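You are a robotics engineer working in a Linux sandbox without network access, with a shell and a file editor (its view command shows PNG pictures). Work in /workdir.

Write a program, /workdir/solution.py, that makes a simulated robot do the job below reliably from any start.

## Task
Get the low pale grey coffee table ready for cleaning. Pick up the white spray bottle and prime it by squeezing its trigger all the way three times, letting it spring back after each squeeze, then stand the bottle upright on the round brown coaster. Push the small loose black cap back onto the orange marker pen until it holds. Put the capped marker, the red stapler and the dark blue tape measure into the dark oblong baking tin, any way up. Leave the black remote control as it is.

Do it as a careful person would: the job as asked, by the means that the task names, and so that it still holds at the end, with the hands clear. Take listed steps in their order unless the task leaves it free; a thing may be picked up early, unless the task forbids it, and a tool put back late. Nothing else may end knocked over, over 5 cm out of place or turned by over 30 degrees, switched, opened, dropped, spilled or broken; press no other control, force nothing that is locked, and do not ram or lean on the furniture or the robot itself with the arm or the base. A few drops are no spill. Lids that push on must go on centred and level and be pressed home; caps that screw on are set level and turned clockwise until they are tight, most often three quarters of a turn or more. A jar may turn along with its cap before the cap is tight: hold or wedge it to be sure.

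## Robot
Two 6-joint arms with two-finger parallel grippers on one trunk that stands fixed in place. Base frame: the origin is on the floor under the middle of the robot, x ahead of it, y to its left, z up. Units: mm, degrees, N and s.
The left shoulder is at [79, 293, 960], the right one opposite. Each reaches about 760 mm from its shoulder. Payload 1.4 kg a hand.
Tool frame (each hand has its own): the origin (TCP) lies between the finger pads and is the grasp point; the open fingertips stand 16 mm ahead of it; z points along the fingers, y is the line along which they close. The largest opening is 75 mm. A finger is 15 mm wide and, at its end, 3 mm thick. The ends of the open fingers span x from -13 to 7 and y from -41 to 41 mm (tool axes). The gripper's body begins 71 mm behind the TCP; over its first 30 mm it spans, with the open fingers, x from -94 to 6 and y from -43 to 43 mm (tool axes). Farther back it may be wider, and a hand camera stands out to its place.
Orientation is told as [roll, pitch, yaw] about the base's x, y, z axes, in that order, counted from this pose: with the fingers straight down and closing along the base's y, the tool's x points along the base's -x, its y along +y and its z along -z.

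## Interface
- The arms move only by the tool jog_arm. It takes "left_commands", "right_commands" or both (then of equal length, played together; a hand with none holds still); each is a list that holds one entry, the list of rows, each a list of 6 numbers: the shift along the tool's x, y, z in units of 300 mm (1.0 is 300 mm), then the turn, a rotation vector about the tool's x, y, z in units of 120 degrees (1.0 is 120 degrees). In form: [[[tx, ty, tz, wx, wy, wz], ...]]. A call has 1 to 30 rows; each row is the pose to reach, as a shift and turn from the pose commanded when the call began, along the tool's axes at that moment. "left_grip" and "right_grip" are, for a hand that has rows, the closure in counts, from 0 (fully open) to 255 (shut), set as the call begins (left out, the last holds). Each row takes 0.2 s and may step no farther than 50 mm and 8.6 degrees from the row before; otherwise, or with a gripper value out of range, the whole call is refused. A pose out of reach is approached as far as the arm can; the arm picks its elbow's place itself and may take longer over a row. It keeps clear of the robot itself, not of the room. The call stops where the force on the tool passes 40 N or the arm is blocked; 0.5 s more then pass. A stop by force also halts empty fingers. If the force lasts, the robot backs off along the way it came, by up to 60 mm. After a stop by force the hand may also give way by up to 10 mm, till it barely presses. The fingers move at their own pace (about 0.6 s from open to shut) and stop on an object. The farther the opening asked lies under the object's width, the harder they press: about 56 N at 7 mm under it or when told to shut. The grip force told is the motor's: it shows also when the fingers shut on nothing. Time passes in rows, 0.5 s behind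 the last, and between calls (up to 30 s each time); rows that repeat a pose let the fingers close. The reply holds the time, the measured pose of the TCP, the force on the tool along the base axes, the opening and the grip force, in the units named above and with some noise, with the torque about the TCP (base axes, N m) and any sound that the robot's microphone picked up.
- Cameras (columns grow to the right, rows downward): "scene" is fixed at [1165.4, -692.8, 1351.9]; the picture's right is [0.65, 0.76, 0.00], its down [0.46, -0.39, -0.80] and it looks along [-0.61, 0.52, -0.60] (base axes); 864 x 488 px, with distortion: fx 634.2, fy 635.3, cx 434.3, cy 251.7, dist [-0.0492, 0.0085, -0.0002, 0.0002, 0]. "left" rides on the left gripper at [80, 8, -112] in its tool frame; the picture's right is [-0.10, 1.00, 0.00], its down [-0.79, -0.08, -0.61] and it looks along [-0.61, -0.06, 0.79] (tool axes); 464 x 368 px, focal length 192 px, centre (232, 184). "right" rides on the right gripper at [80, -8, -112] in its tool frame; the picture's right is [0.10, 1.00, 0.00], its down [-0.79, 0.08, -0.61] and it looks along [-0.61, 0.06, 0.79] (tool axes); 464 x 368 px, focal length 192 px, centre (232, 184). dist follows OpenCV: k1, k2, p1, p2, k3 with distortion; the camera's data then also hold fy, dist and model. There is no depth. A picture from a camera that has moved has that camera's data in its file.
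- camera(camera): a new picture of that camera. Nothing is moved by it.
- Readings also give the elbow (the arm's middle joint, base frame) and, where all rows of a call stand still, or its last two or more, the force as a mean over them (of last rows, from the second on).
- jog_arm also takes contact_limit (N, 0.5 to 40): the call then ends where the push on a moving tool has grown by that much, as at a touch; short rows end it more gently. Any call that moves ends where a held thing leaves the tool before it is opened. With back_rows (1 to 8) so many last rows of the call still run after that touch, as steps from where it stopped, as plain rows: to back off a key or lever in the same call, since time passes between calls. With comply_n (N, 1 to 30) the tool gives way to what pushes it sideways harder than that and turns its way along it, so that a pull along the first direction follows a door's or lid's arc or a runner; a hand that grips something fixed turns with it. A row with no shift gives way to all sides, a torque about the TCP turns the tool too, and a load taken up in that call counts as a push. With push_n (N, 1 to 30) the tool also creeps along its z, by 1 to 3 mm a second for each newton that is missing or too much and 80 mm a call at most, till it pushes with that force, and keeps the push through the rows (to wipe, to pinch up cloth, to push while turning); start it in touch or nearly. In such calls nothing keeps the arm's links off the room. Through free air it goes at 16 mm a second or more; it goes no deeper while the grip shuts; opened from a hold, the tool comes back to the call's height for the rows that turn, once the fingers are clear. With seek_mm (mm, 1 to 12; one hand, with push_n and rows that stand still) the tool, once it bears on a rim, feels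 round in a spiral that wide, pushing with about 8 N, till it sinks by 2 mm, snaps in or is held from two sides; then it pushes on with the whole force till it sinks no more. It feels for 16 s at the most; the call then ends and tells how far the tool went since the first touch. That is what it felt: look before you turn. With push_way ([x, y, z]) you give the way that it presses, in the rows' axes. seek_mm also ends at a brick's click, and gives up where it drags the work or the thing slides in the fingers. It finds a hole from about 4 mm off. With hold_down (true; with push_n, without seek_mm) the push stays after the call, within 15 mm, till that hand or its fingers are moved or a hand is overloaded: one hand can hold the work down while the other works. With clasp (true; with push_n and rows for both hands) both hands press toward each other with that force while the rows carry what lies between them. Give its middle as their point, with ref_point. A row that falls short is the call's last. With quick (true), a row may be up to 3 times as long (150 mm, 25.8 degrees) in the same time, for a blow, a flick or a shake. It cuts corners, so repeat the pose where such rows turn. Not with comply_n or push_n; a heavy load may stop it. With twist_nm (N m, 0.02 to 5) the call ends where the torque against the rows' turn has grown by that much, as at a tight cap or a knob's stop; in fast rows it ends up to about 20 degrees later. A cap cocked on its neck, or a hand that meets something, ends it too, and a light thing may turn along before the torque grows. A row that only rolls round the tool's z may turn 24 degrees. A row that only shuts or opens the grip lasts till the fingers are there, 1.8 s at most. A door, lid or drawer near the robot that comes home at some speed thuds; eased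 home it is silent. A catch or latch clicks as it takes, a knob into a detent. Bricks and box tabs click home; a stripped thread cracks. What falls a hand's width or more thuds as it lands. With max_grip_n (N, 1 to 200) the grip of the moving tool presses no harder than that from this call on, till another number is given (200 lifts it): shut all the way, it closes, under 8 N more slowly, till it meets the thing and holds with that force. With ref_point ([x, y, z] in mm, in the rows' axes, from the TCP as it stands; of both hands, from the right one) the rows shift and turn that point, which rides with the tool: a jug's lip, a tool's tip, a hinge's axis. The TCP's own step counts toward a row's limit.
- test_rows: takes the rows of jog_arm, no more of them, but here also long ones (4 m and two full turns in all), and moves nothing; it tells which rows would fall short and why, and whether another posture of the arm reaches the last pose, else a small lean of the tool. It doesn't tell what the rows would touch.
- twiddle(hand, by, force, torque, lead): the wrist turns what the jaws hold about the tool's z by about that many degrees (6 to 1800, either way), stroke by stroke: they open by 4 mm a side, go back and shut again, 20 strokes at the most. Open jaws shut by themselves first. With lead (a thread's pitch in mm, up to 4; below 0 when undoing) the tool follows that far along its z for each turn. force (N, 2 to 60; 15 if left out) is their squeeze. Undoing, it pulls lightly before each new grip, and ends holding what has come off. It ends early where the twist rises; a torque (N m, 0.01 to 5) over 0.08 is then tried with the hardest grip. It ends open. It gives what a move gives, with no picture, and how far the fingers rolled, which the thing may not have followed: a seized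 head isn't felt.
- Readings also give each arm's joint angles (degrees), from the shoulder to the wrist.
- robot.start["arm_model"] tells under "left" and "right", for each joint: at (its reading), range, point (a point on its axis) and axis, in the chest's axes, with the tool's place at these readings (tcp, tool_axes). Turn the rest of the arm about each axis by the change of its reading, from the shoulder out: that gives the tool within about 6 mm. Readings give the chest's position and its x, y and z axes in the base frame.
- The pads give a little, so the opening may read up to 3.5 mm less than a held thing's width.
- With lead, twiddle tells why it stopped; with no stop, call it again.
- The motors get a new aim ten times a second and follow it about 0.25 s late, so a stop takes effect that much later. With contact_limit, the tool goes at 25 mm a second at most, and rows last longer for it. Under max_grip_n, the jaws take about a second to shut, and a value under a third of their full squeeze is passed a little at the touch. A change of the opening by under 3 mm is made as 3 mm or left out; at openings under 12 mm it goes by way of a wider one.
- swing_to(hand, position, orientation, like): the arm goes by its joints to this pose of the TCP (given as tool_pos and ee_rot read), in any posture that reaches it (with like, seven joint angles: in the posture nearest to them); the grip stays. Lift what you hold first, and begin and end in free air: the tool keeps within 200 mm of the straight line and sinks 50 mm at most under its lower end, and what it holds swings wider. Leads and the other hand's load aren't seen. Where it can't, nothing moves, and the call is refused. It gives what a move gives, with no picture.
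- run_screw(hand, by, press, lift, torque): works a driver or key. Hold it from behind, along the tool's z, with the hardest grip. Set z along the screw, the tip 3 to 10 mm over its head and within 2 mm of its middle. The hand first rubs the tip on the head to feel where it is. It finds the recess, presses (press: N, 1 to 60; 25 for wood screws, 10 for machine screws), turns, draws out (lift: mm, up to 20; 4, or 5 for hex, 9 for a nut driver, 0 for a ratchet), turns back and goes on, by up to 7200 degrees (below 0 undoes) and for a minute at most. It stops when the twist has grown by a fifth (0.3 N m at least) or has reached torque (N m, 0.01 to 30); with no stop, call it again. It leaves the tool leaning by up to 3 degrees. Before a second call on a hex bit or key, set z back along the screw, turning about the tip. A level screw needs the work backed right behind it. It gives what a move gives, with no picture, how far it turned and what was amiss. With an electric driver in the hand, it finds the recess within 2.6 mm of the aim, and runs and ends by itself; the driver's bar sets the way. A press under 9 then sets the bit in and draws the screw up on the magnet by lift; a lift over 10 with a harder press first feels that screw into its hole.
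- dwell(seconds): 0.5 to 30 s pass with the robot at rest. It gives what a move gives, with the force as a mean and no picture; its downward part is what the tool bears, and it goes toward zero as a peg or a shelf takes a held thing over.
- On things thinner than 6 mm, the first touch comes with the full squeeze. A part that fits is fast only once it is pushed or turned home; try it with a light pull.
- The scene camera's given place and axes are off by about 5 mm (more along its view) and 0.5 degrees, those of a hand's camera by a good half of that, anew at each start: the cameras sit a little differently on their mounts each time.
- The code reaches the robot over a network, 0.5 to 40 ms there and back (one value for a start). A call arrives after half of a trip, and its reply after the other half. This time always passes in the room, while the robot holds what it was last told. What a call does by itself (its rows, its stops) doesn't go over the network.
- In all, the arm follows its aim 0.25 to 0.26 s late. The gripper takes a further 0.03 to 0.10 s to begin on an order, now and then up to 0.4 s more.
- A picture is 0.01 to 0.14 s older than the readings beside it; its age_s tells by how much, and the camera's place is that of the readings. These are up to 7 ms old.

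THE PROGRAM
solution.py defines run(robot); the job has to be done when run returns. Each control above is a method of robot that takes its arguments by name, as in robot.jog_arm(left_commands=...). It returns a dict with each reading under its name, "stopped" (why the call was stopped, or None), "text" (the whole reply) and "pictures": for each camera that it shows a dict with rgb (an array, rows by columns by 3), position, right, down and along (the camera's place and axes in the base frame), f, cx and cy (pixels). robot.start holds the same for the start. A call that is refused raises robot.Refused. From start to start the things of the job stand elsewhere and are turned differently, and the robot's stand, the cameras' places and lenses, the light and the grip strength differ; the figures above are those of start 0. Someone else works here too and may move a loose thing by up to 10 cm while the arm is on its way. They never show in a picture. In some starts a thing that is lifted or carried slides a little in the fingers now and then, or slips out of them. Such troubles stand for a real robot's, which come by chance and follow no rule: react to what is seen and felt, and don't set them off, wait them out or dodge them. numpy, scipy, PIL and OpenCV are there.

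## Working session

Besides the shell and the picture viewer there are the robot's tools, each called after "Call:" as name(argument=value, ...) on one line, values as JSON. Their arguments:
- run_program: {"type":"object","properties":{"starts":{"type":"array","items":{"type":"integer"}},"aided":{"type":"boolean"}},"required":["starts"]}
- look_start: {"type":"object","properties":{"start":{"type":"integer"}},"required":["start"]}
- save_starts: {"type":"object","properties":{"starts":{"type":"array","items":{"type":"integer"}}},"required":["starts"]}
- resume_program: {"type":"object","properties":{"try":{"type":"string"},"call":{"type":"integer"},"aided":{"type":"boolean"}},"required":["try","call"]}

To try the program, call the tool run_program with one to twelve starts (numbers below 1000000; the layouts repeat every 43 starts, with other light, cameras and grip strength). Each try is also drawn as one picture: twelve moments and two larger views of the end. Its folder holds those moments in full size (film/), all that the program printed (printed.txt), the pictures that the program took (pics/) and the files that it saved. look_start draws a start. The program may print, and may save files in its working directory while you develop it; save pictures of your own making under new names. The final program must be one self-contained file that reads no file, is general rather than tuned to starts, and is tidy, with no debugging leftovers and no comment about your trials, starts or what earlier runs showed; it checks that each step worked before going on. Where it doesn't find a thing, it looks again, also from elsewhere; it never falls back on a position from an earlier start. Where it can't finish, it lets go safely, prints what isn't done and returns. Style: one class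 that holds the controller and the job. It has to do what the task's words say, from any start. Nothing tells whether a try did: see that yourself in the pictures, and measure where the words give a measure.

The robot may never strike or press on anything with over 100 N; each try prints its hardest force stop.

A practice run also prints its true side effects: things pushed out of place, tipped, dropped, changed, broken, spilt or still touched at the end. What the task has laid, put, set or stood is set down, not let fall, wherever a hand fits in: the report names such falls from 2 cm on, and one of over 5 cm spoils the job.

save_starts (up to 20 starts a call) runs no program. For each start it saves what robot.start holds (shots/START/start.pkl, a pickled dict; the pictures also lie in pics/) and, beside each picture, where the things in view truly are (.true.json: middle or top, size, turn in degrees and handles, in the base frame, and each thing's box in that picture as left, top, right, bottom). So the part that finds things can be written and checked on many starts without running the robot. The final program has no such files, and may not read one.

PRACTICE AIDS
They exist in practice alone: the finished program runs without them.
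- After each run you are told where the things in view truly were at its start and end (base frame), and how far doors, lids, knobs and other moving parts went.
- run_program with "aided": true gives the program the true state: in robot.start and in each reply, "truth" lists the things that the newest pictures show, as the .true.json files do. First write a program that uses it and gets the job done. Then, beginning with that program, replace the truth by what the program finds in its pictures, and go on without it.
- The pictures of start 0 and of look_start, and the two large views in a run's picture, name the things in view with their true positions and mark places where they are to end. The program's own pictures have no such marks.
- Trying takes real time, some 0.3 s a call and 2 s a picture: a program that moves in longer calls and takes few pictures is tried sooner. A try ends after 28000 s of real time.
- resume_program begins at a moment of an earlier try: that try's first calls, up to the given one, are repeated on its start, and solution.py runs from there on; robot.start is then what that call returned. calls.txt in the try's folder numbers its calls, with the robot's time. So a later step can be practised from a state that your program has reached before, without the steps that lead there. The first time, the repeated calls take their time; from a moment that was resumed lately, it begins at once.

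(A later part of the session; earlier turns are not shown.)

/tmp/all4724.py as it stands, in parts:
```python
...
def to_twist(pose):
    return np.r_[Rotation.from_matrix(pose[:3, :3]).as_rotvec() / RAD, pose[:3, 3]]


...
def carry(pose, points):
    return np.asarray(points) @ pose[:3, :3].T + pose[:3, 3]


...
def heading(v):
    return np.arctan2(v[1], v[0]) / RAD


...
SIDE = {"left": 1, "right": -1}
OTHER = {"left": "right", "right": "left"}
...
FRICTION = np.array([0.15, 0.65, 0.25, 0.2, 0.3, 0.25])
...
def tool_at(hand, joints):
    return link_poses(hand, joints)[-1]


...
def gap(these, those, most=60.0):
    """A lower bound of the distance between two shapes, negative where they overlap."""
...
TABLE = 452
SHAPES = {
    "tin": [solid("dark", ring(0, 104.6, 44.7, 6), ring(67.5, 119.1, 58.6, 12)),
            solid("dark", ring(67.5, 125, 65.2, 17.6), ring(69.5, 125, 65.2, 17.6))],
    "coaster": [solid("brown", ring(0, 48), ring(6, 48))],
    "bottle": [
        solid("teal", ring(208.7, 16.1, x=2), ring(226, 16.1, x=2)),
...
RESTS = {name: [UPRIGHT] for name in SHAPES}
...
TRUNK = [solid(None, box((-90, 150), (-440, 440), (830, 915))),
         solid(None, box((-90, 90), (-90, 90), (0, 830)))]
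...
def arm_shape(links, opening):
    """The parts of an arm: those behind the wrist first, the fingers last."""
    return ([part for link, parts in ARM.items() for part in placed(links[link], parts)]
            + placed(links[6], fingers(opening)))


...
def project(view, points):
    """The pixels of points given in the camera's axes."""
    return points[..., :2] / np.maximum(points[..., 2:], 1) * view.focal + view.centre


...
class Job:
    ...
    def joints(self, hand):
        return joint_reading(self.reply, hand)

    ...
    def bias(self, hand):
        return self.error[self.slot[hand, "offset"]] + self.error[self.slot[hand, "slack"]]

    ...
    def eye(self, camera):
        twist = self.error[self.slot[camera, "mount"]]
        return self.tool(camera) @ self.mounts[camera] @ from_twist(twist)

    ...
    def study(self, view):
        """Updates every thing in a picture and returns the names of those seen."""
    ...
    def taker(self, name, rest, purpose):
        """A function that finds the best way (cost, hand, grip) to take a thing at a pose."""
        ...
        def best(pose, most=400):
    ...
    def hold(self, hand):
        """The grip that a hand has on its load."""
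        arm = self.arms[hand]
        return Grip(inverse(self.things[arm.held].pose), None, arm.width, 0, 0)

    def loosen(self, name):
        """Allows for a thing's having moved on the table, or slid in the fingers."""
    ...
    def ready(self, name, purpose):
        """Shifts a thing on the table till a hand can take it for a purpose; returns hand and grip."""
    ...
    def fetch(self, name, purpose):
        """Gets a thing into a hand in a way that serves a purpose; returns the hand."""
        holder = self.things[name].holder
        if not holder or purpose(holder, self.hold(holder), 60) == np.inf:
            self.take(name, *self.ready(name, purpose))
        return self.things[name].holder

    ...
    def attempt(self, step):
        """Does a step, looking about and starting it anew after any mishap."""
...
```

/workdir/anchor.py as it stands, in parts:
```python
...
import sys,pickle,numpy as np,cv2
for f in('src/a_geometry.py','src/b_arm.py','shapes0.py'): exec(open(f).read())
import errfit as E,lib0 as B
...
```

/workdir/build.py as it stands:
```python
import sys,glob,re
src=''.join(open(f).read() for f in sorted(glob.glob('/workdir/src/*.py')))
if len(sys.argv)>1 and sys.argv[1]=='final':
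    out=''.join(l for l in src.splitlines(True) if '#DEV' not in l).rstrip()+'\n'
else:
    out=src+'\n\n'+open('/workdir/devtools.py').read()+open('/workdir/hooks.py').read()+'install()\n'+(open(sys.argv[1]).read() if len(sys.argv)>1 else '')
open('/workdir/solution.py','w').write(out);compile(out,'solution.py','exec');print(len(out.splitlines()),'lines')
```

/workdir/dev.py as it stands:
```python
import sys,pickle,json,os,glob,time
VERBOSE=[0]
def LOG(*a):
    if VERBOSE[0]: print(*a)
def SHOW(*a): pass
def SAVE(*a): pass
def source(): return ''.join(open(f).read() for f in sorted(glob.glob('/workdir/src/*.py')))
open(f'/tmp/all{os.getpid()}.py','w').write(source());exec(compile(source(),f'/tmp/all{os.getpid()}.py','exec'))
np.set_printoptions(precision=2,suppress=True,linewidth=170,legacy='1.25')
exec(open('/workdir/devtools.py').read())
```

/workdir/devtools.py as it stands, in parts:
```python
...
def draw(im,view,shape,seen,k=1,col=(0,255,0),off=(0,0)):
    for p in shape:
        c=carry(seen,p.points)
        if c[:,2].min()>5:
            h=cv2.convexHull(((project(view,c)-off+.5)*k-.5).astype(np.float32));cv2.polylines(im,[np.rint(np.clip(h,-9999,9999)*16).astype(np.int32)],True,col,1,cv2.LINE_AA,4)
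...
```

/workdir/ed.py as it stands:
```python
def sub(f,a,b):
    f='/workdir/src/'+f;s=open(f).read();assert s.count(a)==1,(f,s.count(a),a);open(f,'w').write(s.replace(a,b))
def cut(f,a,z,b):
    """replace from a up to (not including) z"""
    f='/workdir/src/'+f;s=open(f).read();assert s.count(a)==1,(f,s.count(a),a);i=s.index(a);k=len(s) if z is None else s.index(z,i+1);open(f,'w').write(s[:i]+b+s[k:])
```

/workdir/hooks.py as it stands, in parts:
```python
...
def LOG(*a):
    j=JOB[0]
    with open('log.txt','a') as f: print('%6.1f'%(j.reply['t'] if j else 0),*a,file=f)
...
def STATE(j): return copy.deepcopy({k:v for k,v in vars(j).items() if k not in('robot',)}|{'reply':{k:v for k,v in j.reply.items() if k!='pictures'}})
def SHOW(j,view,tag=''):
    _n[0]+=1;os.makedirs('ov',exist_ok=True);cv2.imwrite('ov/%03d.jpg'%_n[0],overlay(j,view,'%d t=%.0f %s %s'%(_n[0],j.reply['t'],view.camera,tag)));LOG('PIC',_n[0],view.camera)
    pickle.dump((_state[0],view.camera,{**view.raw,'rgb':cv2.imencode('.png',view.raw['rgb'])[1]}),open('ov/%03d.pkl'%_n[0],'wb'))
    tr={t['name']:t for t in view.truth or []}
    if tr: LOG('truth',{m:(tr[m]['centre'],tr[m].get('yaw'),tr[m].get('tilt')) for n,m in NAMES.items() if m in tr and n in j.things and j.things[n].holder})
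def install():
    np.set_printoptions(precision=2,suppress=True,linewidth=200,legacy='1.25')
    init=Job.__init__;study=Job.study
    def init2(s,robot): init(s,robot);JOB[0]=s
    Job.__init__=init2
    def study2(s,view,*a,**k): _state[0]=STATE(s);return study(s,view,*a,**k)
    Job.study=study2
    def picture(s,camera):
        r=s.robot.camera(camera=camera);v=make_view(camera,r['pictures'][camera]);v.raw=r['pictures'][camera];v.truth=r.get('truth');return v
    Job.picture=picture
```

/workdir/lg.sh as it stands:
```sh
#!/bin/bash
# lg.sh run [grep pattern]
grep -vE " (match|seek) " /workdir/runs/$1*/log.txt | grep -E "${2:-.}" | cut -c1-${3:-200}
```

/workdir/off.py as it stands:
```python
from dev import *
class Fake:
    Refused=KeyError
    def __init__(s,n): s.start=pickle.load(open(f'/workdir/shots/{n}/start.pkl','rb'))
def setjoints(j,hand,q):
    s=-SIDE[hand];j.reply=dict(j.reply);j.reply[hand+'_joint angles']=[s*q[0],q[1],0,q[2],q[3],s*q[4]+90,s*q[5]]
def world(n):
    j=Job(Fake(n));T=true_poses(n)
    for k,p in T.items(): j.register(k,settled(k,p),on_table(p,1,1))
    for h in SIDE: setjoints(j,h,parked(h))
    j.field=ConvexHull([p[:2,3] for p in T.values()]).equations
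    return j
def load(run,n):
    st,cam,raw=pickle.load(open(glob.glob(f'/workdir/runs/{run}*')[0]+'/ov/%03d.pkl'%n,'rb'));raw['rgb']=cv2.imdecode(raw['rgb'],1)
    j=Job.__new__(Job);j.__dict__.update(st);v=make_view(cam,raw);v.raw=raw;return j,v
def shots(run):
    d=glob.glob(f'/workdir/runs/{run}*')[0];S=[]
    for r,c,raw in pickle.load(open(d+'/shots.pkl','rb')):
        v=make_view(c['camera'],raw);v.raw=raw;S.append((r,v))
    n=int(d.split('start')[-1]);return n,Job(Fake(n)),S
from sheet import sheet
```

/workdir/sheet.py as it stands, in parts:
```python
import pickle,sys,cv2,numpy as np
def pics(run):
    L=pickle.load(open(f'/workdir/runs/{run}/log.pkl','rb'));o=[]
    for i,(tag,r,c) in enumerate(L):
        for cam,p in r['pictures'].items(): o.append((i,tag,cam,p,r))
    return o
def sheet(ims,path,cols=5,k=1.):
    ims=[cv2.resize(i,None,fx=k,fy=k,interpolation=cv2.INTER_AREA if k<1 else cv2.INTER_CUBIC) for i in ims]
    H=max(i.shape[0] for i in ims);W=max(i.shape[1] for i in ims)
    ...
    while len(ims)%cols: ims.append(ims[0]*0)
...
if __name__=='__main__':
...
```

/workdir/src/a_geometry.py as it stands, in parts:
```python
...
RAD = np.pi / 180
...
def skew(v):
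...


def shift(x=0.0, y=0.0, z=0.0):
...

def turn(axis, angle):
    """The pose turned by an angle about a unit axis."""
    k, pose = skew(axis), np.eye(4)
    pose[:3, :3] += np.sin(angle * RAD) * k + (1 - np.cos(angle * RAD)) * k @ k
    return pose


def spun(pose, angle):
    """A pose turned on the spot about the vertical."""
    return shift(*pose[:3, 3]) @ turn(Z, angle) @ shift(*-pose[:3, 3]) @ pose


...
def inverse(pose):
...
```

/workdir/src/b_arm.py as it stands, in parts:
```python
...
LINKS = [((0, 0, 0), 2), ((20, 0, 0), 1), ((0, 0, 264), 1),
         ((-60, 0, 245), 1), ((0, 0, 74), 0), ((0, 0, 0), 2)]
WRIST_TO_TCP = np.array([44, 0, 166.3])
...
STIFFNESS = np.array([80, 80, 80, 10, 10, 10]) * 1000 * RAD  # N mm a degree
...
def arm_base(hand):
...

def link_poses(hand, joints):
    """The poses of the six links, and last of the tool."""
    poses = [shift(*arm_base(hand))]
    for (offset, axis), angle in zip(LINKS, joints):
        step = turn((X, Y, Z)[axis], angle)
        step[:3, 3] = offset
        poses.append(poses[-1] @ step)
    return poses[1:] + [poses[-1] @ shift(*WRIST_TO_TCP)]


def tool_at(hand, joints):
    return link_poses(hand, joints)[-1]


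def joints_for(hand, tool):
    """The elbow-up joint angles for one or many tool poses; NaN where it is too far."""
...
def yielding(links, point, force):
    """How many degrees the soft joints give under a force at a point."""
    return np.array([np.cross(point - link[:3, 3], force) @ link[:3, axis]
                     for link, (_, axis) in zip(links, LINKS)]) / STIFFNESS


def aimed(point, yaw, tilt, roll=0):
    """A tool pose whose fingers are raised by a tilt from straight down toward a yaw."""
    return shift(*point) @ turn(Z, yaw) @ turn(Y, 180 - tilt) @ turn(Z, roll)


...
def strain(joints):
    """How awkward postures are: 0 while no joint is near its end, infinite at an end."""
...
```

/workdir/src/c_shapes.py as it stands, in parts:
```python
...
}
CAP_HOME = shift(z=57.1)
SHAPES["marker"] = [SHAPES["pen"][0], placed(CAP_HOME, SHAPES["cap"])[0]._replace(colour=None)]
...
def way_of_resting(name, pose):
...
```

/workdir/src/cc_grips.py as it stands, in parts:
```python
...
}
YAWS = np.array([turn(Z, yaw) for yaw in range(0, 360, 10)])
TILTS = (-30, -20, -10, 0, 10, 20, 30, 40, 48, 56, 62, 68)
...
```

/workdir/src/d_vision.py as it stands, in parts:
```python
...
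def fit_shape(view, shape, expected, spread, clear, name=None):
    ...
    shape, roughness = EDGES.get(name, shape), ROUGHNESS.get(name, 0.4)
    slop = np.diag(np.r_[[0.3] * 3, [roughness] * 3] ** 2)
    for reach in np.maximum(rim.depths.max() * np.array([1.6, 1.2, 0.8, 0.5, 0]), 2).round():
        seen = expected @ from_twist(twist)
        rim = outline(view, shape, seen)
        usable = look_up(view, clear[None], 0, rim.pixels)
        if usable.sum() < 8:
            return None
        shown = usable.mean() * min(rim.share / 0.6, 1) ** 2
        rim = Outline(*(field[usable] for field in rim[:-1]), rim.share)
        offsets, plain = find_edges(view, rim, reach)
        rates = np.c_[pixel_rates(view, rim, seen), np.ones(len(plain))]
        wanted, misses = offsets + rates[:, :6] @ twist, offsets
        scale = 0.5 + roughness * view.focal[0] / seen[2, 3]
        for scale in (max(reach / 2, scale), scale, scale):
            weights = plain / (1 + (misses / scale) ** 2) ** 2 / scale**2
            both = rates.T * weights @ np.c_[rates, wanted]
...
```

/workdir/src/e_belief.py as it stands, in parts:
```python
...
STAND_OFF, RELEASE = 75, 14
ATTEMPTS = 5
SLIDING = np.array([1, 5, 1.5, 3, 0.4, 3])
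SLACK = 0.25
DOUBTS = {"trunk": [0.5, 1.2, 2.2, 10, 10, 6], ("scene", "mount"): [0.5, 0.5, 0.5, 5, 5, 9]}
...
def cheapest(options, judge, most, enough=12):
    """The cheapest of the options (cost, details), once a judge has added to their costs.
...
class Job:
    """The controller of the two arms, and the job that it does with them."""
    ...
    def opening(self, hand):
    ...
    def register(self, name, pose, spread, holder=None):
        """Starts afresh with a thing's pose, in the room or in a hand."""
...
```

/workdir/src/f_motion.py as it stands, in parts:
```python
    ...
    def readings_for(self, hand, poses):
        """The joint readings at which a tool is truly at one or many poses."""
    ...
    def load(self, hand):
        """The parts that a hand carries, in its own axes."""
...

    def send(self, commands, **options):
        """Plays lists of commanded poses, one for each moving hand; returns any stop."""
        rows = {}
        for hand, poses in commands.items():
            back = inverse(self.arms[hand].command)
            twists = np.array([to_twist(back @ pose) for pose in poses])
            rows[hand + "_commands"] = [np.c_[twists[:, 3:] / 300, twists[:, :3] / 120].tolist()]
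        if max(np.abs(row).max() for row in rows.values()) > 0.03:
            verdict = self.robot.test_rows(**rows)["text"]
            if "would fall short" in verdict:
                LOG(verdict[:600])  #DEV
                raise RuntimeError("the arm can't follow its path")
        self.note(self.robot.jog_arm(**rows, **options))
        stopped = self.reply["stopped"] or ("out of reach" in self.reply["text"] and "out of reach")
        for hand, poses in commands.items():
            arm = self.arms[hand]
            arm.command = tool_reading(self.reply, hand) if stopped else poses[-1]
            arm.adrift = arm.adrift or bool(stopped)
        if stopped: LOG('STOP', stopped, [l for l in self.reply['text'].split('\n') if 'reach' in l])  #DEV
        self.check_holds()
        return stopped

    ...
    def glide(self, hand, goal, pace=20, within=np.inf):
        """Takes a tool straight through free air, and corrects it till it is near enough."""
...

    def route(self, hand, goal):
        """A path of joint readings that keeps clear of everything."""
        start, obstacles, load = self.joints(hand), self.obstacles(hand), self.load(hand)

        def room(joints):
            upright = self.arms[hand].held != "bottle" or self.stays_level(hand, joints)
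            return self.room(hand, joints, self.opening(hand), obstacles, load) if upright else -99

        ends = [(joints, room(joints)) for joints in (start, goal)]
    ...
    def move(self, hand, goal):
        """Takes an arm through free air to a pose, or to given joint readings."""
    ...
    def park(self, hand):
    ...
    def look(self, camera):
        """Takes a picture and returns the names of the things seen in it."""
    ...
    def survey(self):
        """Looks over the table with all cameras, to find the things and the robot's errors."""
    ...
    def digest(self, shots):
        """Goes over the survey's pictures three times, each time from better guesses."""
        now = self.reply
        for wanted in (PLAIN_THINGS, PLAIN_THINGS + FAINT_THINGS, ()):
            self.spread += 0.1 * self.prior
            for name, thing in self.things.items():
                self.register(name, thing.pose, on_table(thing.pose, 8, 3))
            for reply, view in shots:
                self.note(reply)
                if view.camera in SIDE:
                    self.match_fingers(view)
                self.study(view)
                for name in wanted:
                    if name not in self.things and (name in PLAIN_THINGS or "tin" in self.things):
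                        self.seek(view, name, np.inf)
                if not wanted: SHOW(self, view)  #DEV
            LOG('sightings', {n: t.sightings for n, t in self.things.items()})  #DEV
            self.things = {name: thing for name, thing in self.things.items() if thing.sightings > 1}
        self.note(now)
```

```bash
cd /workdir && cat > /tmp/e1.py <<'EOF'
import sys; sys.path.insert(0,'/workdir')
from ed import *
cut('a_geometry.py','def turn(axis, angle):','def spun','''def turn(axis, angle):
    """The pose turned about a unit axis, by one angle or by each of many."""
    k, angle = np.zeros((4, 4)), np.asarray(angle)[..., None, None] * RAD
    k[:3, :3] = skew(axis)
    return np.eye(4) + np.sin(angle) * k + (1 - np.cos(angle)) * (k @ k)


''')
cut('b_arm.py','def link_poses','def tool_at','''def link_poses(hand, joints):
    """The poses of the six links, and last of the tool, for one or many postures."""
    poses = [shift(*arm_base(hand))]
    for (offset, axis), angle in zip(LINKS, joints.T):
        poses.append(poses[-1] @ shift(*offset) @ turn((X, Y, Z)[axis], angle))
    return poses[1:] + [poses[-1] @ shift(*WRIST_TO_TCP)]


''')
cut('b_arm.py','    return np.array([np.cross(point - link[:3, 3]','def aimed','''    return np.array([np.sum(np.cross(point - link[..., :3, 3], force) * link[..., :3, axis], axis=-1)
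                     for link, (_, axis) in zip(links, LINKS)]).T / STIFFNESS


''')
sub('cc_grips.py','np.array([turn(Z, yaw) for yaw in range(0, 360, 10)])','turn(Z, range(0, 360, 10))')
sub('d_vision.py','min(rim.share / 0.6, 1) ** 2','min(rim.share / 0.38, 1) ** 2')
EOF
python /tmp/e1.py
cat > t_mate.py <<'EOF'
from off import *
import sys
j=world(0);rng=np.random.default_rng(0)
N=4000
frames=np.tile(np.eye(4),(N,1,1));frames[:,:3,:3]=Rotation.random(N,random_state=0).as_matrix();frames[:,:3,3]=rng.uniform([230,-150,600],[520,150,900],(N,3))
spins=turn(Z,range(0,360,15))
def side(hand,grip,sign,back):
    P=(frames[:,None]@spins@shift(z=back)@grip).reshape(-1,4,4)
    q=joints_for(hand,P);F=np.repeat(frames,len(spins),0)
    y=yielding(link_poses(hand,q),F[:,:3,3],sign*F[:,:3,2])
    comp=(y**2*STIFFNESS).sum(1)*RAD
    s=strain(q)+strain(q+20*y)+strain(joints_for(hand,shift()@P+np.pad(-sign*40*F[:,:3,2:3],((0,0),(0,1),(3,0)))))
    c=np.where(np.isfinite(s),comp+0.5*s,np.inf).reshape(N,-1);k=c.argmin(1);i=np.arange(N)*len(spins)+k
    return c.min(1),q[i],y[i],comp[i]
def g(name,x,h,yaw,tilt): return inverse(RESTS[name][0])@aimed((x,0,TABLE+h),yaw,tilt)
for tc in (0,20,40,62):
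  B=side('left',g('cap',0,25,0,tc),-1,15.5)
  for yaw,tp in ((0,0),(0,20),(0,40),(0,62),(180,0),(180,30)):
    A=side('right',g('pen',-46,7,yaw,tp),1,-41.6)
    c=A[0]+B[0];best=(0,)
    for i in np.argsort(c)[:25]:
        if not np.isfinite(c[i]): break
        F=0
        for f in range(0,50,2):
            if gap(arm_shape(link_poses('right',A[1][i]+f*A[2][i]),13),arm_shape(link_poses('left',B[1][i]+f*B[2][i]),13)+TRUNK)<0: break
            F=f
        if F>best[0]: best=(F,i)
    if best[0]:
        i=best[1];print(tc,yaw,tp,'F',best[0],'comp %.1f %.1f'%(A[3][i],B[3][i]),frames[i,:3,3].round(),frames[i,:3,2],A[1][i].round(),B[1][i].round(),np.isfinite(c).sum())
    else: print(tc,yaw,tp,'none',np.isfinite(c).sum())
EOF
time timeout 550 python t_mate.py
```

```text
0 0 0 F 48 comp 3.6 0.9 [302. -85. 705.] [-0.23  0.48  0.84] [ 11.  63. 129. -19. -59. -91.] [-63.  42. 125. -20.   1.  92.] 466
0 0 20 F 48 comp 4.4 0.6 [240. 132. 738.] [0.11 0.99 0.11] [ 44.  70.  74.  58. -59. -44.] [  8.  81. 117.  47.  75. -36.] 286
0 0 40 F 48 comp 3.2 0.6 [250. 103. 896.] [0.09 0.87 0.48] [ 37.  26. 136. -29. -69. -10.] [ -9.   6. 135.  34.  62.   4.] 140
0 0 62 F 48 comp 2.2 1.1 [332.  69. 864.] [0.07 0.96 0.28] [ 24.  33. 140. -54. -68.  -9.] [ -9.  32. 124.   9.  73. -19.] 38
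0 180 0 F 48 comp 3.5 0.8 [ 292. -111.  747.] [-0.27  0.58  0.77] [ -4.  65. 126.  -7. -53.  69.] [-66.  36. 127. -23.  -0.  80.] 425
0 180 30 F 48 comp 3.5 0.9 [268. -64. 725.] [-0.37  0.36  0.86] [ 17.  60. 131. -21. -33.  83.] [-57.  33. 133. -17.  -7. -89.] 630
20 0 0 F 38 comp 3.1 0.9 [ 231. -138.  772.] [-0.02  0.61  0.79] [   2.   41.  145.   10.  -51. -103.] [-65.  31. 125. -14.  -5. -82.] 585
20 0 20 F 48 comp 3.5 1.2 [ 257. -132.  743.] [0.27 0.88 0.4 ] [ -1.  44. 136.  25. -48. -86.] [-48.  53. 127. -50.  32. -87.] 381
20 0 40 F 48 comp 2.4 0.7 [243. 139. 757.] [ 0.12  0.98 -0.15] [ 42.  58.  93.  32. -66. -12.] [  9.  79. 112.  63.  62. -50.] 223
20 0 62 F 48 comp 2.0 0.7 [243. 139. 757.] [ 0.12  0.98 -0.15] [ 40.  50. 127. -43. -63.  32.] [  9.  79. 112.  63.  62. -50.] 92
20 180 0 F 48 comp 3.4 0.7 [260. -71. 630.] [0.1  0.77 0.63] [  6.  86. 108.  12. -40.  84.] [-43.  69. 124. -49.  59.  88.] 500
20 180 30 F 48 comp 3.1 0.9 [ 231. -138.  772.] [-0.02  0.61  0.79] [  2.  40. 147.   2. -22.  82.] [-65.  31. 125. -14.  -5. -82.] 785
40 0 0 F 48 comp 2.4 1.9 [254. 145. 881.] [ 0.65  0.75 -0.12] [ 47.  51.  82.  61. -73.  -7.] [  4.  36. 123.  57.  65.  -2.] 870
40 0 20 F 48 comp 2.8 1.7 [262.  53. 746.] [ 0.57  0.7  -0.43] [ 34.  52. 111.  28. -67.   9.] [-15.  77.  95.  53.  71. -29.] 616
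40 0 40 F 48 comp 1.8 0.9 [232. 124. 852.] [ 0.11  0.79 -0.6 ] [ 41.  47.  89.  59. -70.  17.] [  3.  65. 125.  67.  76. -17.] 394
40 0 62 F 48 comp 1.4 1.1 [244.  97. 799.] [ 0.1   0.94 -0.33] [ 34.  37. 127. -12. -67.  32.] [ -4.  64. 116.  61.  61. -62.] 205
40 180 0 F 48 comp 3.6 1.0 [267. -64. 815.] [-0.41  0.56  0.72] [  6.  47. 143. -25. -52.  82.] [-77.  23. 141. -26. -56. -89.] 691
40 180 30 F 48 comp 3.7 1.2 [ 303. -133.  679.] [-0.51  0.42  0.75] [ -0.  82. 135. -70. -36.  90.] [-57.  53. 119. -32.  28.  90.] 1112
62 0 0 F 48 comp 3.5 2.1 [ 292. -111.  747.] [-0.27  0.58  0.77] [  7.  48. 143. -22. -52. -92.] [-78.  56. 127. -67. -68. -61.] 1160
62 0 20 F 48 comp 1.9 2.7 [325.  22. 792.] [ 0.5   0.53 -0.68] [ 24.  55.  95.  60. -73.  10.] [-18.  70.  87.  52.  70. -47.] 884
62 0 40 F 48 comp 1.8 2.1 [232. 124. 852.] [ 0.11  0.79 -0.6 ] [ 41.  47.  89.  59. -70.  17.] [  0.  45. 128.  55.  55. -54.] 618
62 0 62 F 48 comp 1.4 2.1 [244.  97. 799.] [ 0.1   0.94 -0.33] [ 34.  37. 127. -12. -67.  32.] [ -8.  32. 145.  12.  47. -89.] 375
62 180 0 F 48 comp 3.2 2.5 [ 257. -118.  831.] [-0.    0.66  0.75] [ -8.  40. 146.   7. -48.  75.] [-78.  26. 133. -30. -53. -78.] 966
62 180 30 F 48 comp 3.1 2.4 [ 231. -138.  772.] [-0.02  0.61  0.79] [  2.  40. 147.   2. -22.  82.] [-83.  42. 130. -43. -58. -74.] 1447
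real	0m15.699s
user	0m15.319s
sys	0m0.502s
```

```bash
cd /workdir && cat > src/i_cap.py <<'EOF'

    # The pen: one hand holds its butt, the other the cap, and they meet in the air.

    def take_pen_and_cap(self):
        """Gets the two into different hands; returns the pen's hand and the cap's."""
        def by(wanted):
            return lambda hand, grip, most: 0 if hand == wanted else np.inf

        def cost(name, hand):
            holder, pose = self.things[name].holder, self.pose(name)
            if holder:
                return 0 if holder == hand else 25
            direct = self.taker(name, way_of_resting(name, pose), by(hand))(pose)[0]
            return min(direct, 15 if name == "cap" else 10)

        hand = min(SIDE, key=lambda hand: cost("pen", hand) + cost("cap", OTHER[hand]))
        wanted = {"pen": by(hand), "cap": by(OTHER[hand])}
        for name, purpose in wanted.items():
            if self.things[name].holder not in (hand, OTHER[hand]):
                self.ready(name, purpose)
        for name, purpose in wanted.items():
            self.fetch(name, purpose)
        return hand, OTHER[hand]

    def plan_mating(self, hand, other):
        """The poses of both tools with the cap home, where the arms can press it hard."""
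        frames = np.tile(np.eye(4), (4000, 1, 1))
        frames[:, :3, :3] = Rotation.random(len(frames), self.random).as_matrix()
        frames[:, :3, 3] = self.random.uniform([260, -150, 620], [500, 150, 860], (len(frames), 3))
        spins = turn(Z, range(0, 360, 15))

        def best_spins(hand, middle, sign):
            tools = frames[:, None] @ spins @ shift(z=middle) @ self.hold(hand).pose
            drawn = frames[:, None] @ spins @ shift(z=middle - sign * 50) @ self.hold(hand).pose
            joints, drawn = (self.readings_for(hand, poses.reshape(-1, 4, 4)) for poses in (tools, drawn))
            where = np.repeat(frames, len(spins), axis=0)
            give = yielding(link_poses(hand, joints), where[:, :3, 3], sign * where[:, :3, 2])
            costs = (strain(joints) + strain(drawn) + strain(joints + MOST_PUSH * give)
                     + 0.3 * RAD * (give**2 * STIFFNESS).sum(axis=1))
            costs = np.nan_to_num(costs, nan=np.inf, posinf=np.inf).reshape(len(frames), -1)
            picks = costs.argmin(axis=1) + len(spins) * np.arange(len(frames))
            return costs.min(axis=1), np.stack([joints, drawn, give], axis=1)[picks]

        obstacles = self.obstacles(*SIDE)

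        def judge(pen_side, cap_side):
            sides = {hand: pen_side, other: cap_side}
            room = min(self.room(hand, joints, 14, obstacles, self.load(hand))
                       for hand, side in sides.items() for joints in side[:2])
            if room < 30:
                return np.inf
            for force in range(0, MOST_PUSH + 1, 2):
                if self.leeway({hand: side[0] + force * side[2] for hand, side in sides.items()}) < 8:
                    return np.inf if force < 16 else (MOST_PUSH + 2 - force) / 3
            return 0

        pen_costs, pen_sides = best_spins(hand, -SHOULDER, 1)
        cap_costs, cap_sides = best_spins(other, CAP_HOME[2, 3] - SHOULDER, -1)
        cost, pen_side, cap_side = cheapest(zip(pen_costs + cap_costs, pen_sides, cap_sides), judge, 400, 30)
        LOG('mating plan', round(cost,2), pen_side, cap_side)  #DEV
        if cost == np.inf:
            raise RuntimeError("no place to cap the pen")
        return pen_side[0], cap_side[0]

    def seating(self):
        """The cap's twist from its home on the pen, taken at its mouth; their spin left out."""
        cap = inverse(self.pose("pen") @ shift(z=SHOULDER)) @ self.pose("cap") @ shift(z=SHOULDER - CAP_HOME[2, 3])
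        return np.r_[np.cross(Z, cap[:3, 2]) / RAD, cap[:3, 3]]

    def cap_tool(self, short):
        """The pose of the cap's tool with the cap in line with the pen, so much short of home."""
        pen, cap = self.pose("pen"), self.things["cap"]
        spin = heading((inverse(pen) @ self.pose("cap"))[:2, 0])
        return pen @ shift(z=short) @ CAP_HOME @ turn(Z, spin) @ inverse(cap.pose)
EOF
cat > /tmp/e2.py <<'EOF'
import sys; sys.path.insert(0,'/workdir')
from ed import *
sub('c_shapes.py','CAP_HOME = shift(z=57.1)','SHOULDER = 41.6\nCAP_HOME = shift(z=SHOULDER + 15.5)')
sub('e_belief.py','ATTEMPTS = 5\n','ATTEMPTS = 5\nMOST_PUSH = 30  # N\n')
sub('f_motion.py','''    def send(self, commands''','''    def leeway(self, aims):
        """How far apart the robot's controller takes the arms to be at commanded joints."""
        left, right = (arm_shape(link_poses(hand, aims[hand] if hand in aims else self.aim(hand)),
                                 self.opening(hand)) for hand in SIDE)
        return min(gap(left, right), gap(left[1:] + right[1:], TRUNK))

    def aim(self, hand):
        return joints_for(hand, self.arms[hand].command)

    def send(self, commands''')
sub('f_motion.py','''    def route(self''','''    def nudge(self, hand, spot, goal):
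        """Brings a spot of a tool level with a goal by the wrist alone, which sticks least."""
        arm = self.arms[hand]
        for _ in range(5):
            links = self.links(hand)
            point = carry(links[6], spot)
            rates = np.array([np.cross(links[i, :3, LINKS[i][1]], point - links[i, :3, 3])
                              for i in (3, 4)]).T * RAD
            step = np.linalg.lstsq(rates, goal - point, rcond=None)[0]
            LOG('nudge', hand, (goal - point) @ links[6, :3, :3])  #DEV
            if np.linalg.norm(rates @ step) < 0.35:
                break
            step = np.r_[0, 0, 0, step * (abs(step) > 0.05), 0]
            way = np.where(step, np.sign(step), arm.way)
            aim = self.aim(hand) + 0.9 * step + 0.7 * FRICTION * (way - arm.way)
            arm.way = way
            self.send({hand: [tool_at(hand, aim)] * 2})

    def route(self''')
sub('f_motion.py','''            self.things = {name: thing for name, thing in self.things.items() if thing.sightings > 1}''','''            self.things = {name: thing for name, thing in self.things.items() if thing.sightings > 0}''')
s=open('/workdir/hooks.py').read()
s=s.replace("def install():","""class Counted:
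    def __init__(s,r): s.r=r;s.n=0;s.start=r.start;s.Refused=r.Refused
    def __getattr__(s,k):
        def f(**a):
            s.n+=1;r=getattr(s.r,k)(**a)
            for l in r['text'].split('\\n'):
                if any(w in l for w in('sound','click','thud','microphone','heard')): LOG('SOUND',l)
            return r
        return f
def CHECK(j,name):
    pickle.dump(STATE(j),open(name+'.state','wb'));LOG('CHECKPOINT',name,'call',j.robot.n);print('checkpoint',name,j.robot.n)
def RESUME(robot,run,name):
    j=Job.__new__(Job);j.__dict__.update(pickle.load(open(f'/workdir/runs/{run}/{name}.state','rb')));j.robot=Counted(robot);JOB[0]=j;return j
def install():""").replace("init(s,robot);JOB[0]=s","init(s,Counted(robot));JOB[0]=s")
open('/workdir/hooks.py','w').write(s)
EOF
python /tmp/e2.py
cat > x4.py <<'EOF'
def run(robot):
    j=Job(robot);j.survey();CHECK(j,'survey')
    j.attempt(j.take_pen_and_cap);CHECK(j,'both')
    a,b=j.things['pen'].holder,j.things['cap'].holder
    qa,qb=j.plan_mating(a,b)
    j.park(b);j.move(a,qa);j.loosen('pen');j.look(a);j.look('scene')
    spin=heading((inverse(j.pose('pen'))@j.links(b,qb)[6]@j.things['cap'].pose)[:2,0])
    j.move(b,j.pose('pen')@shift(z=50)@CAP_HOME@turn(Z,spin)@inverse(j.things['cap'].pose))
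    for c in (b,a,'scene'): j.look(c);LOG('seating',j.seating())
    j.glide(b,j.cap_tool(26),6,3)
    for c in (b,a,'scene'): j.look(c);LOG('seating',j.seating())
    j.nudge(b,carry(j.things['cap'].pose,-15.5*Z),carry(j.pose('pen'),(SHOULDER+j.seating()[5])*Z))
    for c in (b,a,'scene'): j.look(c);LOG('seating',j.seating())
    CHECK(j,'near')
EOF
python build.py x4.py
cat > t_m2.py <<'EOF'
from off import *
VERBOSE[0]=1
j=world(0)
def g(name,x,h,yaw,tilt): return inverse(RESTS[name][0])@aimed((x,0,TABLE+h),yaw,tilt)
for n,h,p in(('pen','right',g('pen',-46,7,0,30)),('cap','left',g('cap',0,25,0,30))):
    j.register(n,inverse(p),np.zeros((6,6)),h);j.arms[h].held=n;j.reply[h+'_width']=14
t=time.time();qa,qb=j.plan_mating('right','left');print(time.time()-t);setjoints(j,'right',qa);setjoints(j,'left',qb);print(j.pose('pen'),j.seating())
EOF
timeout 200 python t_m2.py
```

```text
1656 lines
mating plan 1.56 [[ 45.37  83.14  55.4   57.07 -49.73 -36.44]
 [ 40.68  76.41  69.85  54.48 -48.26 -43.24]
 [  0.15  -0.11  -0.15  -0.79  -0.57  -0.  ]] [[ 10.68  94.55  94.73  57.73  55.7  -69.65]
 [ 22.08  97.56  87.93  66.38  45.01 -63.38]
 [ -0.14   0.02   0.04   0.12   0.24  -0.  ]]
0.5789847373962402
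[[ -0.75  -0.66  -0.02 262.21]
 [ -0.1    0.08   0.99 108.28]
 [ -0.65   0.75  -0.12 657.5 ]
 [  0.     0.     0.     1.  ]] [ 0.  0. -0. -0. -0. -0.]
```

Call:
run_program(starts=[0], aided=true)

```text
start 0: the program crashed; ended at 76 s after 75 calls; force stops 0; side effects: marker is still touched; marker/cap is still touched; picture: runs/016_start0/film.png
truly, at the start (base frame, mm): spray bottle middle [669.0, 140.0, 587.0], turned -7.0 degrees; spray bottle trigger middle [632.0, 145.0, 677.0], turned to -0.0 degrees (shut 0.0, open 20.0); coaster middle [640.0, 18.0, 455.0], turned -101.0 degrees; marker pen middle [437.0, -119.0, 459.0], turned 107.0 degrees; loaf tin middle [430.0, 41.0, 487.0], turned 0.0 degrees; stapler middle [357.0, -350.0, 468.0], turned 6.0 degrees; tape measure middle [286.0, 206.0, 485.0], turned -143.0 degrees; stapler arm middle [358.0, -350.0, 493.0], turned to -0.0 degrees (shut 0.0, open 9.0); marker cap middle [320.0, -68.0, 467.0], turned 0.0 degrees; remote control middle [695.0, -268.0, 461.0], turned 60.0 degrees; coffee table middle [505.0, 182.0, 225.0], turned 0.0 degrees
truly, at the end (base frame, mm): spray bottle middle [669.0, 140.0, 587.0], turned -7.0 degrees; spray bottle trigger middle [632.0, 145.0, 677.0], turned to -0.0 degrees (shut 0.0, open 20.0); coaster middle [640.0, 18.0, 455.0], turned -101.0 degrees; marker pen middle [374.0, -474.0, 826.0], turned 15.0 degrees; loaf tin middle [430.0, 41.0, 487.0], turned 0.0 degrees; stapler middle [357.0, -350.0, 468.0], turned 6.0 degrees; tape measure middle [286.0, 206.0, 485.0], turned -143.0 degrees; marker cap middle [320.0, -66.0, 489.0], turned 1.0 degrees; stapler arm middle [358.0, -350.0, 493.0], turned to -0.0 degrees (shut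 0.0, open 9.0); coffee table middle [505.0, 182.0, 225.0], turned 0.0 degrees; remote control middle [695.0, -268.0, 461.0], turned 60.0 degrees
truly, parts that move: spray bottle trigger turns from 0 (shut) to 20 (open) degrees: -0 at the start, -0 to -0 on the way, -0 at the end; stapler arm turns from 0 (shut) to 9 (open) degrees: -0 at the start, -0 to -0 on the way, -0 at the end
checkpoint survey 41
checkpoint both 75
Traceback (most recent call last):
  File "solution.py", line 1647, in run
    qa,qb=j.plan_mating(a,b)
          ~~~~~~~~~~~~~^^^^^
  File "solution.py", line 1502, in plan_mating
    raise RuntimeError("no place to cap the pen")
RuntimeError: no place to cap the pen
```

```bash
cd /workdir && ./lg.sh 016 | tail -40; cat > t_m3.py <<'EOF'
from off import *
VERBOSE[0]=1
j=Job.__new__(Job);j.__dict__.update(pickle.load(open('runs/016_start0/both.state','rb')))
for h in SIDE: print(h,j.arms[h].held,to_twist(j.hold(h).pose),j.bias(h),j.joints(h))
print(j.things['pen'].pose,j.things['cap'].pose)
try: j.plan_mating('right','left')
except RuntimeError as e: print(e)
EOF
timeout 100 python t_m3.py
```

```text
  19.6 PIC 5 left
  19.6 truth {}
  25.2 PIC 6 right
  25.2 truth {}
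  27.1 PIC 7 right
  27.1 truth {}
  28.9 PIC 8 right
  28.9 truth {}
  31.4 PIC 9 right
  31.4 truth {}
  31.4 sightings {'bottle': 6, 'stapler': 5, 'pen': 9, 'coaster': 7, 'tin': 9, 'tape': 4, 'cap': 2, 'remote': 3}
  35.0 CHECKPOINT survey call 41
  35.0 ready pen 0.14
  35.0 ready cap 0.03
  35.0 ready pen 0.14
  44.8 PIC 10 right
  44.8 truth {}
  46.7 glide right 0.9 0.3
  46.7 PIC 11 right
  46.7 truth {}
  48.5 glide right 0.8 0.2
  50.2 take pen right off [-0.04 -0.05  0.05 -0.04  0.55  0.62] grip [  0.  80.   0. -12.   0.  10.]
  51.4 width 12.7 13.6 56.0
  53.4 glide right 4.3 0.4
  53.4 PIC 12 right
  53.4 truth {'marker pen': ([434.0, -119.0, 479.0], 106.0, 90)}
  53.4 ready cap 0.03
  65.5 PIC 13 left
  65.5 truth {'marker pen': ([375.0, -474.0, 826.0], 15.0, 80)}
  69.0 glide left 0.9 0.3
  69.0 PIC 14 left
  69.0 truth {'marker pen': ([374.0, -474.0, 826.0], 15.0, 80)}
  70.7 glide left 0.6 0.3
  72.5 take cap left off [-0.06 -0.04  0.27 -1.07 -1.07  0.05] grip [  0. 170.   0.   0.   0.  10.]
  73.8 width 13.0 14 56.5
  75.8 glide left 3.8 0.2
  75.8 PIC 15 left
  75.8 truth {'marker pen': ([374.0, -474.0, 826.0], 15.0, 80), 'marker cap': ([320.0, -66.0, 489.0], 1.0, 1)}
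  75.8 CHECKPOINT both call 75
  75.8 mating plan inf None None
left cap [ -0.4  170.04  -0.12  -1.06   0.01   9.37] [ 2.48  0.49  2.03  1.42 -0.19  2.59] [-57.7  93.3  61.3  14.1   6.1  29.1]
right pen [  0.22  77.02   0.28 -10.89   0.05  11.68] [ 1.06  0.48  0.38 -0.27 -1.02  4.55] [-29.8  19.7 115.   25.1   0.3   0.4]
[[ 0.22  0.01 -0.97 13.83]
 [-0.    1.    0.01 -0.13]
 [ 0.97  0.    0.22  7.99]
 [ 0.    0.    0.    1.  ]] [[-0.98 -0.   -0.17  0.57]
 [-0.    1.   -0.    0.  ]
 [ 0.17 -0.   -0.98  9.41]
 [ 0.    0.    0.    1.  ]]
mating plan inf None None
no place to cap the pen
```

```bash
cd /workdir && cat > /tmp/e3.py <<'EOF'
import sys; sys.path.insert(0,'/workdir')
from ed import *
cut('i_cap.py','        def by(wanted):','        for name, purpose in wanted.items():\n            if self','''        def by(name, wanted):
            return lambda hand, grip, most: (
                0 if hand == wanted and (name == "cap" or grip.pose[2, 3] < -35) else np.inf)

        def cost(name, hand):
            holder, pose = self.things[name].holder, self.pose(name)
            if holder:
                return min(by(name, hand)(holder, self.hold(holder), 0), 25)
            direct = self.taker(name, way_of_resting(name, pose), by(name, hand))(pose)[0]
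            return min(direct, 15 if name == "cap" else 10)

        hand = min(SIDE, key=lambda hand: cost("pen", hand) + cost("cap", OTHER[hand]))
        wanted = {"pen": by("pen", hand), "cap": by("cap", OTHER[hand])}
''')
EOF
python /tmp/e3.py; sed -i "s/j=Job(robot);j.survey();CHECK(j,'survey')/j=RESUME(robot,'016_start0','survey')/" x4.py; sed -i "s/    if tr: LOG('truth'/    if tr and any(t.holder for t in j.things.values()): LOG('truth'/" hooks.py; python build.py x4.py
```

```text
1657 lines
```

Call:
resume_program(try="016_start0", call=41, aided=true)

```text
start 0: the program ran to its end; ended at 109 s after 63 calls; force stops 0; side effects: marker is still touched; marker/cap is still touched; picture: runs/017_start0/film.png
truly, at the start (base frame, mm): spray bottle middle [669.0, 140.0, 587.0], turned -7.0 degrees; spray bottle trigger middle [632.0, 145.0, 677.0], turned to -0.0 degrees (shut 0.0, open 20.0); coaster middle [640.0, 18.0, 455.0], turned -101.0 degrees; marker pen middle [437.0, -119.0, 459.0], turned 107.0 degrees; loaf tin middle [430.0, 41.0, 487.0], turned 0.0 degrees; stapler middle [357.0, -350.0, 468.0], turned 6.0 degrees; tape measure middle [286.0, 206.0, 485.0], turned -143.0 degrees; stapler arm middle [358.0, -350.0, 493.0], turned to -0.0 degrees (shut 0.0, open 9.0); marker cap middle [320.0, -68.0, 467.0], turned 0.0 degrees; remote control middle [695.0, -268.0, 461.0], turned 60.0 degrees; coffee table middle [505.0, 182.0, 225.0], turned 0.0 degrees
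truly, at the end (base frame, mm): spray bottle middle [669.0, 140.0, 587.0], turned -7.0 degrees; spray bottle trigger middle [632.0, 145.0, 677.0], turned to -0.0 degrees (shut 0.0, open 20.0); coaster middle [640.0, 18.0, 455.0], turned -101.0 degrees; marker pen middle [266.0, -168.0, 650.0], turned 129.0 degrees; loaf tin middle [430.0, 41.0, 487.0], turned 0.0 degrees; stapler middle [357.0, -350.0, 468.0], turned 6.0 degrees; tape measure middle [286.0, 206.0, 485.0], turned -143.0 degrees; marker cap middle [314.0, -109.0, 677.0], turned 120.0 degrees; stapler arm middle [358.0, -350.0, 493.0], turned to -0.0 degrees (shut 0.0, open 9.0); coffee table middle [505.0, 182.0, 225.0], turned 0.0 degrees
truly, parts that move: spray bottle trigger turns from 0 (shut) to 20 (open) degrees: -0 at the start, -0 to -0 on the way, -0 at the end; stapler arm turns from 0 (shut) to 9 (open) degrees: -0 at the start, -0 to -0 on the way, -0 at the end
checkpoint both 36
checkpoint near 63
```

```bash
cd /workdir && cut -c1-170 runs/017_start0/log.txt | grep -vE "match .* (None|bottle|tin|stapler|tape|remote|coaster)" | tail -75; wc -l runs/017_start0/calls.txt; tail -1 runs/017_start0/calls.txt; ls runs/017_start0/ov | grep jpg | tail -1
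```

```text
  71.0 glide left 1.1 0.4
  72.7 take cap left off [ 0.09 -0.03  0.07 -0.63 -0.65 -1.02] grip [  0. 170.   0.   0.   0.  10.]
  73.9 width 13.3 14 56.2
  75.8 glide left 3.6 0.3
  75.8 match left cap (1.0, 0.37, 2.8)
  75.8 PIC 6 left
  75.8 truth {'marker pen': ([416.0, -506.0, 844.0], -6.0, 70), 'marker cap': ([319.0, -65.0, 489.0], -1.0, 0)}
  75.8 CHECKPOINT both call 36
  75.8 mating plan 6.32 [[  5.42  67.23 112.27  35.34 -41.56 -74.83]
 [ -2.56  70.76 115.73  33.67 -36.63 -83.05]
 [  0.05  -0.19  -0.18  -0.39  -0.94   0.01]] [[-41.42  84.73  72.8   11.93  66.14 -90.02]
 [-35.12  84.34  67.77  31.45  66.06 -74.59]
 [ -0.3    0.09   0.03  -0.    -0.11  -0.  ]]
  93.8 match right pen (1.0, 0.38, 1.0)
  93.8 PIC 7 right
  93.8 truth {'marker pen': ([266.0, -168.0, 650.0], 129.0, 70), 'marker cap': ([378.0, 476.0, 822.0], 76.0, 7)}
  93.8 match scene pen (0.75, 0.1, 0.1)
  93.8 match scene pen (1.0, 0.11, 0.1)
  93.8 PIC 8 scene
  93.8 truth {'marker pen': ([266.0, -168.0, 650.0], 129.0, 70), 'marker cap': ([378.0, 476.0, 822.0], 76.0, 7)}
  99.9 match left pen (0.9, 0.48, 1.7)
  99.9 match left cap (1.0, 0.38, 0.3)
  99.9 PIC 9 left
  99.9 truth {'marker pen': ([266.0, -168.0, 650.0], 129.0, 70), 'marker cap': ([328.0, -89.0, 684.0], 121.0, 74)}
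  99.9 seating [-0.53 -0.84  0.    1.88 -0.45 50.1 ]
  99.9 match right pen (1.0, 0.38, 0.1)
  99.9 PIC 10 right
  99.9 truth {'marker pen': ([266.0, -168.0, 650.0], 129.0, 70), 'marker cap': ([328.0, -89.0, 684.0], 121.0, 74)}
  99.9 seating [-0.48 -0.71  0.    1.93 -0.33 50.42]
  99.9 match scene pen (0.88, 0.1, 0.4)
  99.9 match scene cap (0.8, 0.32, 0.5)
  99.9 match scene pen (0.88, 0.1, 0.3)
  99.9 PIC 11 scene
  99.9 truth {'marker pen': ([266.0, -168.0, 650.0], 129.0, 70), 'marker cap': ([328.0, -89.0, 684.0], 121.0, 74)}
  99.9 seating [-0.28 -0.66  0.    2.06 -0.54 49.45]
 102.3 glide left 3.1 0.3
 103.5 glide left 1.0 0.2
 103.5 match left pen (0.97, 0.46, 0.6)
 103.5 match left cap (0.96, 0.38, 0.0)
 103.5 PIC 12 left
 103.5 truth {'marker pen': ([266.0, -168.0, 650.0], 129.0, 70), 'marker cap': ([312.0, -107.0, 677.0], 122.0, 75)}
 103.5 seating [ 0.47 -0.25  0.    1.89  0.99 24.07]
 103.5 match right pen (0.97, 0.38, 0.0)
 103.5 PIC 13 right
 103.5 truth {'marker pen': ([266.0, -168.0, 650.0], 129.0, 70), 'marker cap': ([312.0, -107.0, 677.0], 122.0, 75)}
 103.5 seating [ 0.47 -0.2   0.    1.84  1.16 24.43]
 103.5 match scene pen (1.0, 0.11, 0.2)
 103.5 match scene cap (1.0, 0.29, 0.8)
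 103.5 match scene pen (1.0, 0.11, 0.2)
 103.5 match scene cap (1.0, 0.29, 0.8)
 103.5 PIC 14 scene
 103.5 truth {'marker pen': ([266.0, -168.0, 650.0], 129.0, 70), 'marker cap': ([312.0, -107.0, 677.0], 122.0, 75)}
 103.5 seating [ 0.46 -0.21  0.    1.84  1.15 24.4 ]
 103.5 nudge left [-0.02 -2.17 -0.02]
 104.9 nudge left [-3.82  2.77  1.87]
 105.8 nudge left [-0.57  0.99  1.04]
 106.8 nudge left [-0.57  1.07  1.04]
 107.7 nudge left [ 1.41 -1.08  0.43]
 108.6 match left pen (0.89, 0.43, 0.5)
 108.6 match left cap (0.89, 0.38, 0.0)
 108.6 PIC 15 left
 108.6 truth {'marker pen': ([266.0, -168.0, 650.0], 129.0, 70), 'marker cap': ([314.0, -109.0, 677.0], 120.0, 74)}
 108.6 seating [-0.12 -1.02  0.   -0.31 -0.15 24.78]
 108.6 match right pen (0.97, 0.38, 0.0)
 108.6 PIC 16 right
 108.6 truth {'marker pen': ([266.0, -168.0, 650.0], 129.0, 70), 'marker cap': ([314.0, -109.0, 677.0], 120.0, 74)}
 108.6 seating [-0.09 -0.97  0.   -0.31 -0.1  24.89]
 108.6 match scene pen (0.9, 0.12, 0.3)
 108.6 match scene cap (1.0, 0.29, 0.7)
 108.6 match scene pen (0.9, 0.12, 0.3)
 108.6 match scene cap (1.0, 0.29, 0.7)
 108.6 PIC 17 scene
 108.6 truth {'marker pen': ([266.0, -168.0, 650.0], 129.0, 70), 'marker cap': ([314.0, -109.0, 677.0], 120.0, 74)}
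 108.6 seating [-0.1  -0.98  0.   -0.3  -0.11 24.86]
 108.6 CHECKPOINT near call 63
104 runs/017_start0/calls.txt
104 108.9 s camera
017.jpg
```

```bash
cd /workdir && cat > zoom.py <<'EOF'
from off import *
# zoom.py run name size id... : raw (brightened) and overlaid crops round a thing
run,name,size=sys.argv[1],sys.argv[2],int(sys.argv[3]);T=[]
for n in sys.argv[4:]:
    j,v=load(run,int(n));j.study(v);back=inverse(j.eye(v.camera))
    c=project(v,carry(back@j.pose(name),(50*Z if name in('pen','marker') else 0*Z)));o=np.clip(np.rint(c-size/2),0,v.size-size).astype(int)
    k=400//size;rgb=v.raw['rgb'] if v.camera in SIDE else v.rgb.astype(np.uint8)
    im=cv2.resize(rgb[o[1]:o[1]+size,o[0]:o[0]+size,::-1].copy(),None,fx=k,fy=k,interpolation=cv2.INTER_CUBIC)
    im=(255*(im/255.)**0.6).astype(np.uint8);ov=im.copy()
    for m in j.things:
        if m in(name,'pen','cap','marker'): draw(ov,v,SHAPES[m],back@j.pose(m),k,off=o)
    cv2.putText(ov,f'{n} {v.camera}',(5,20),0,.6,(0,255,255),2);T.append(np.vstack([im,ov]))
cv2.imwrite('v/o.jpg',np.hstack(T),[1,90])
EOF
timeout 100 python zoom.py 017 pen 100 9 15 16 17
```

```text
(no output)
```

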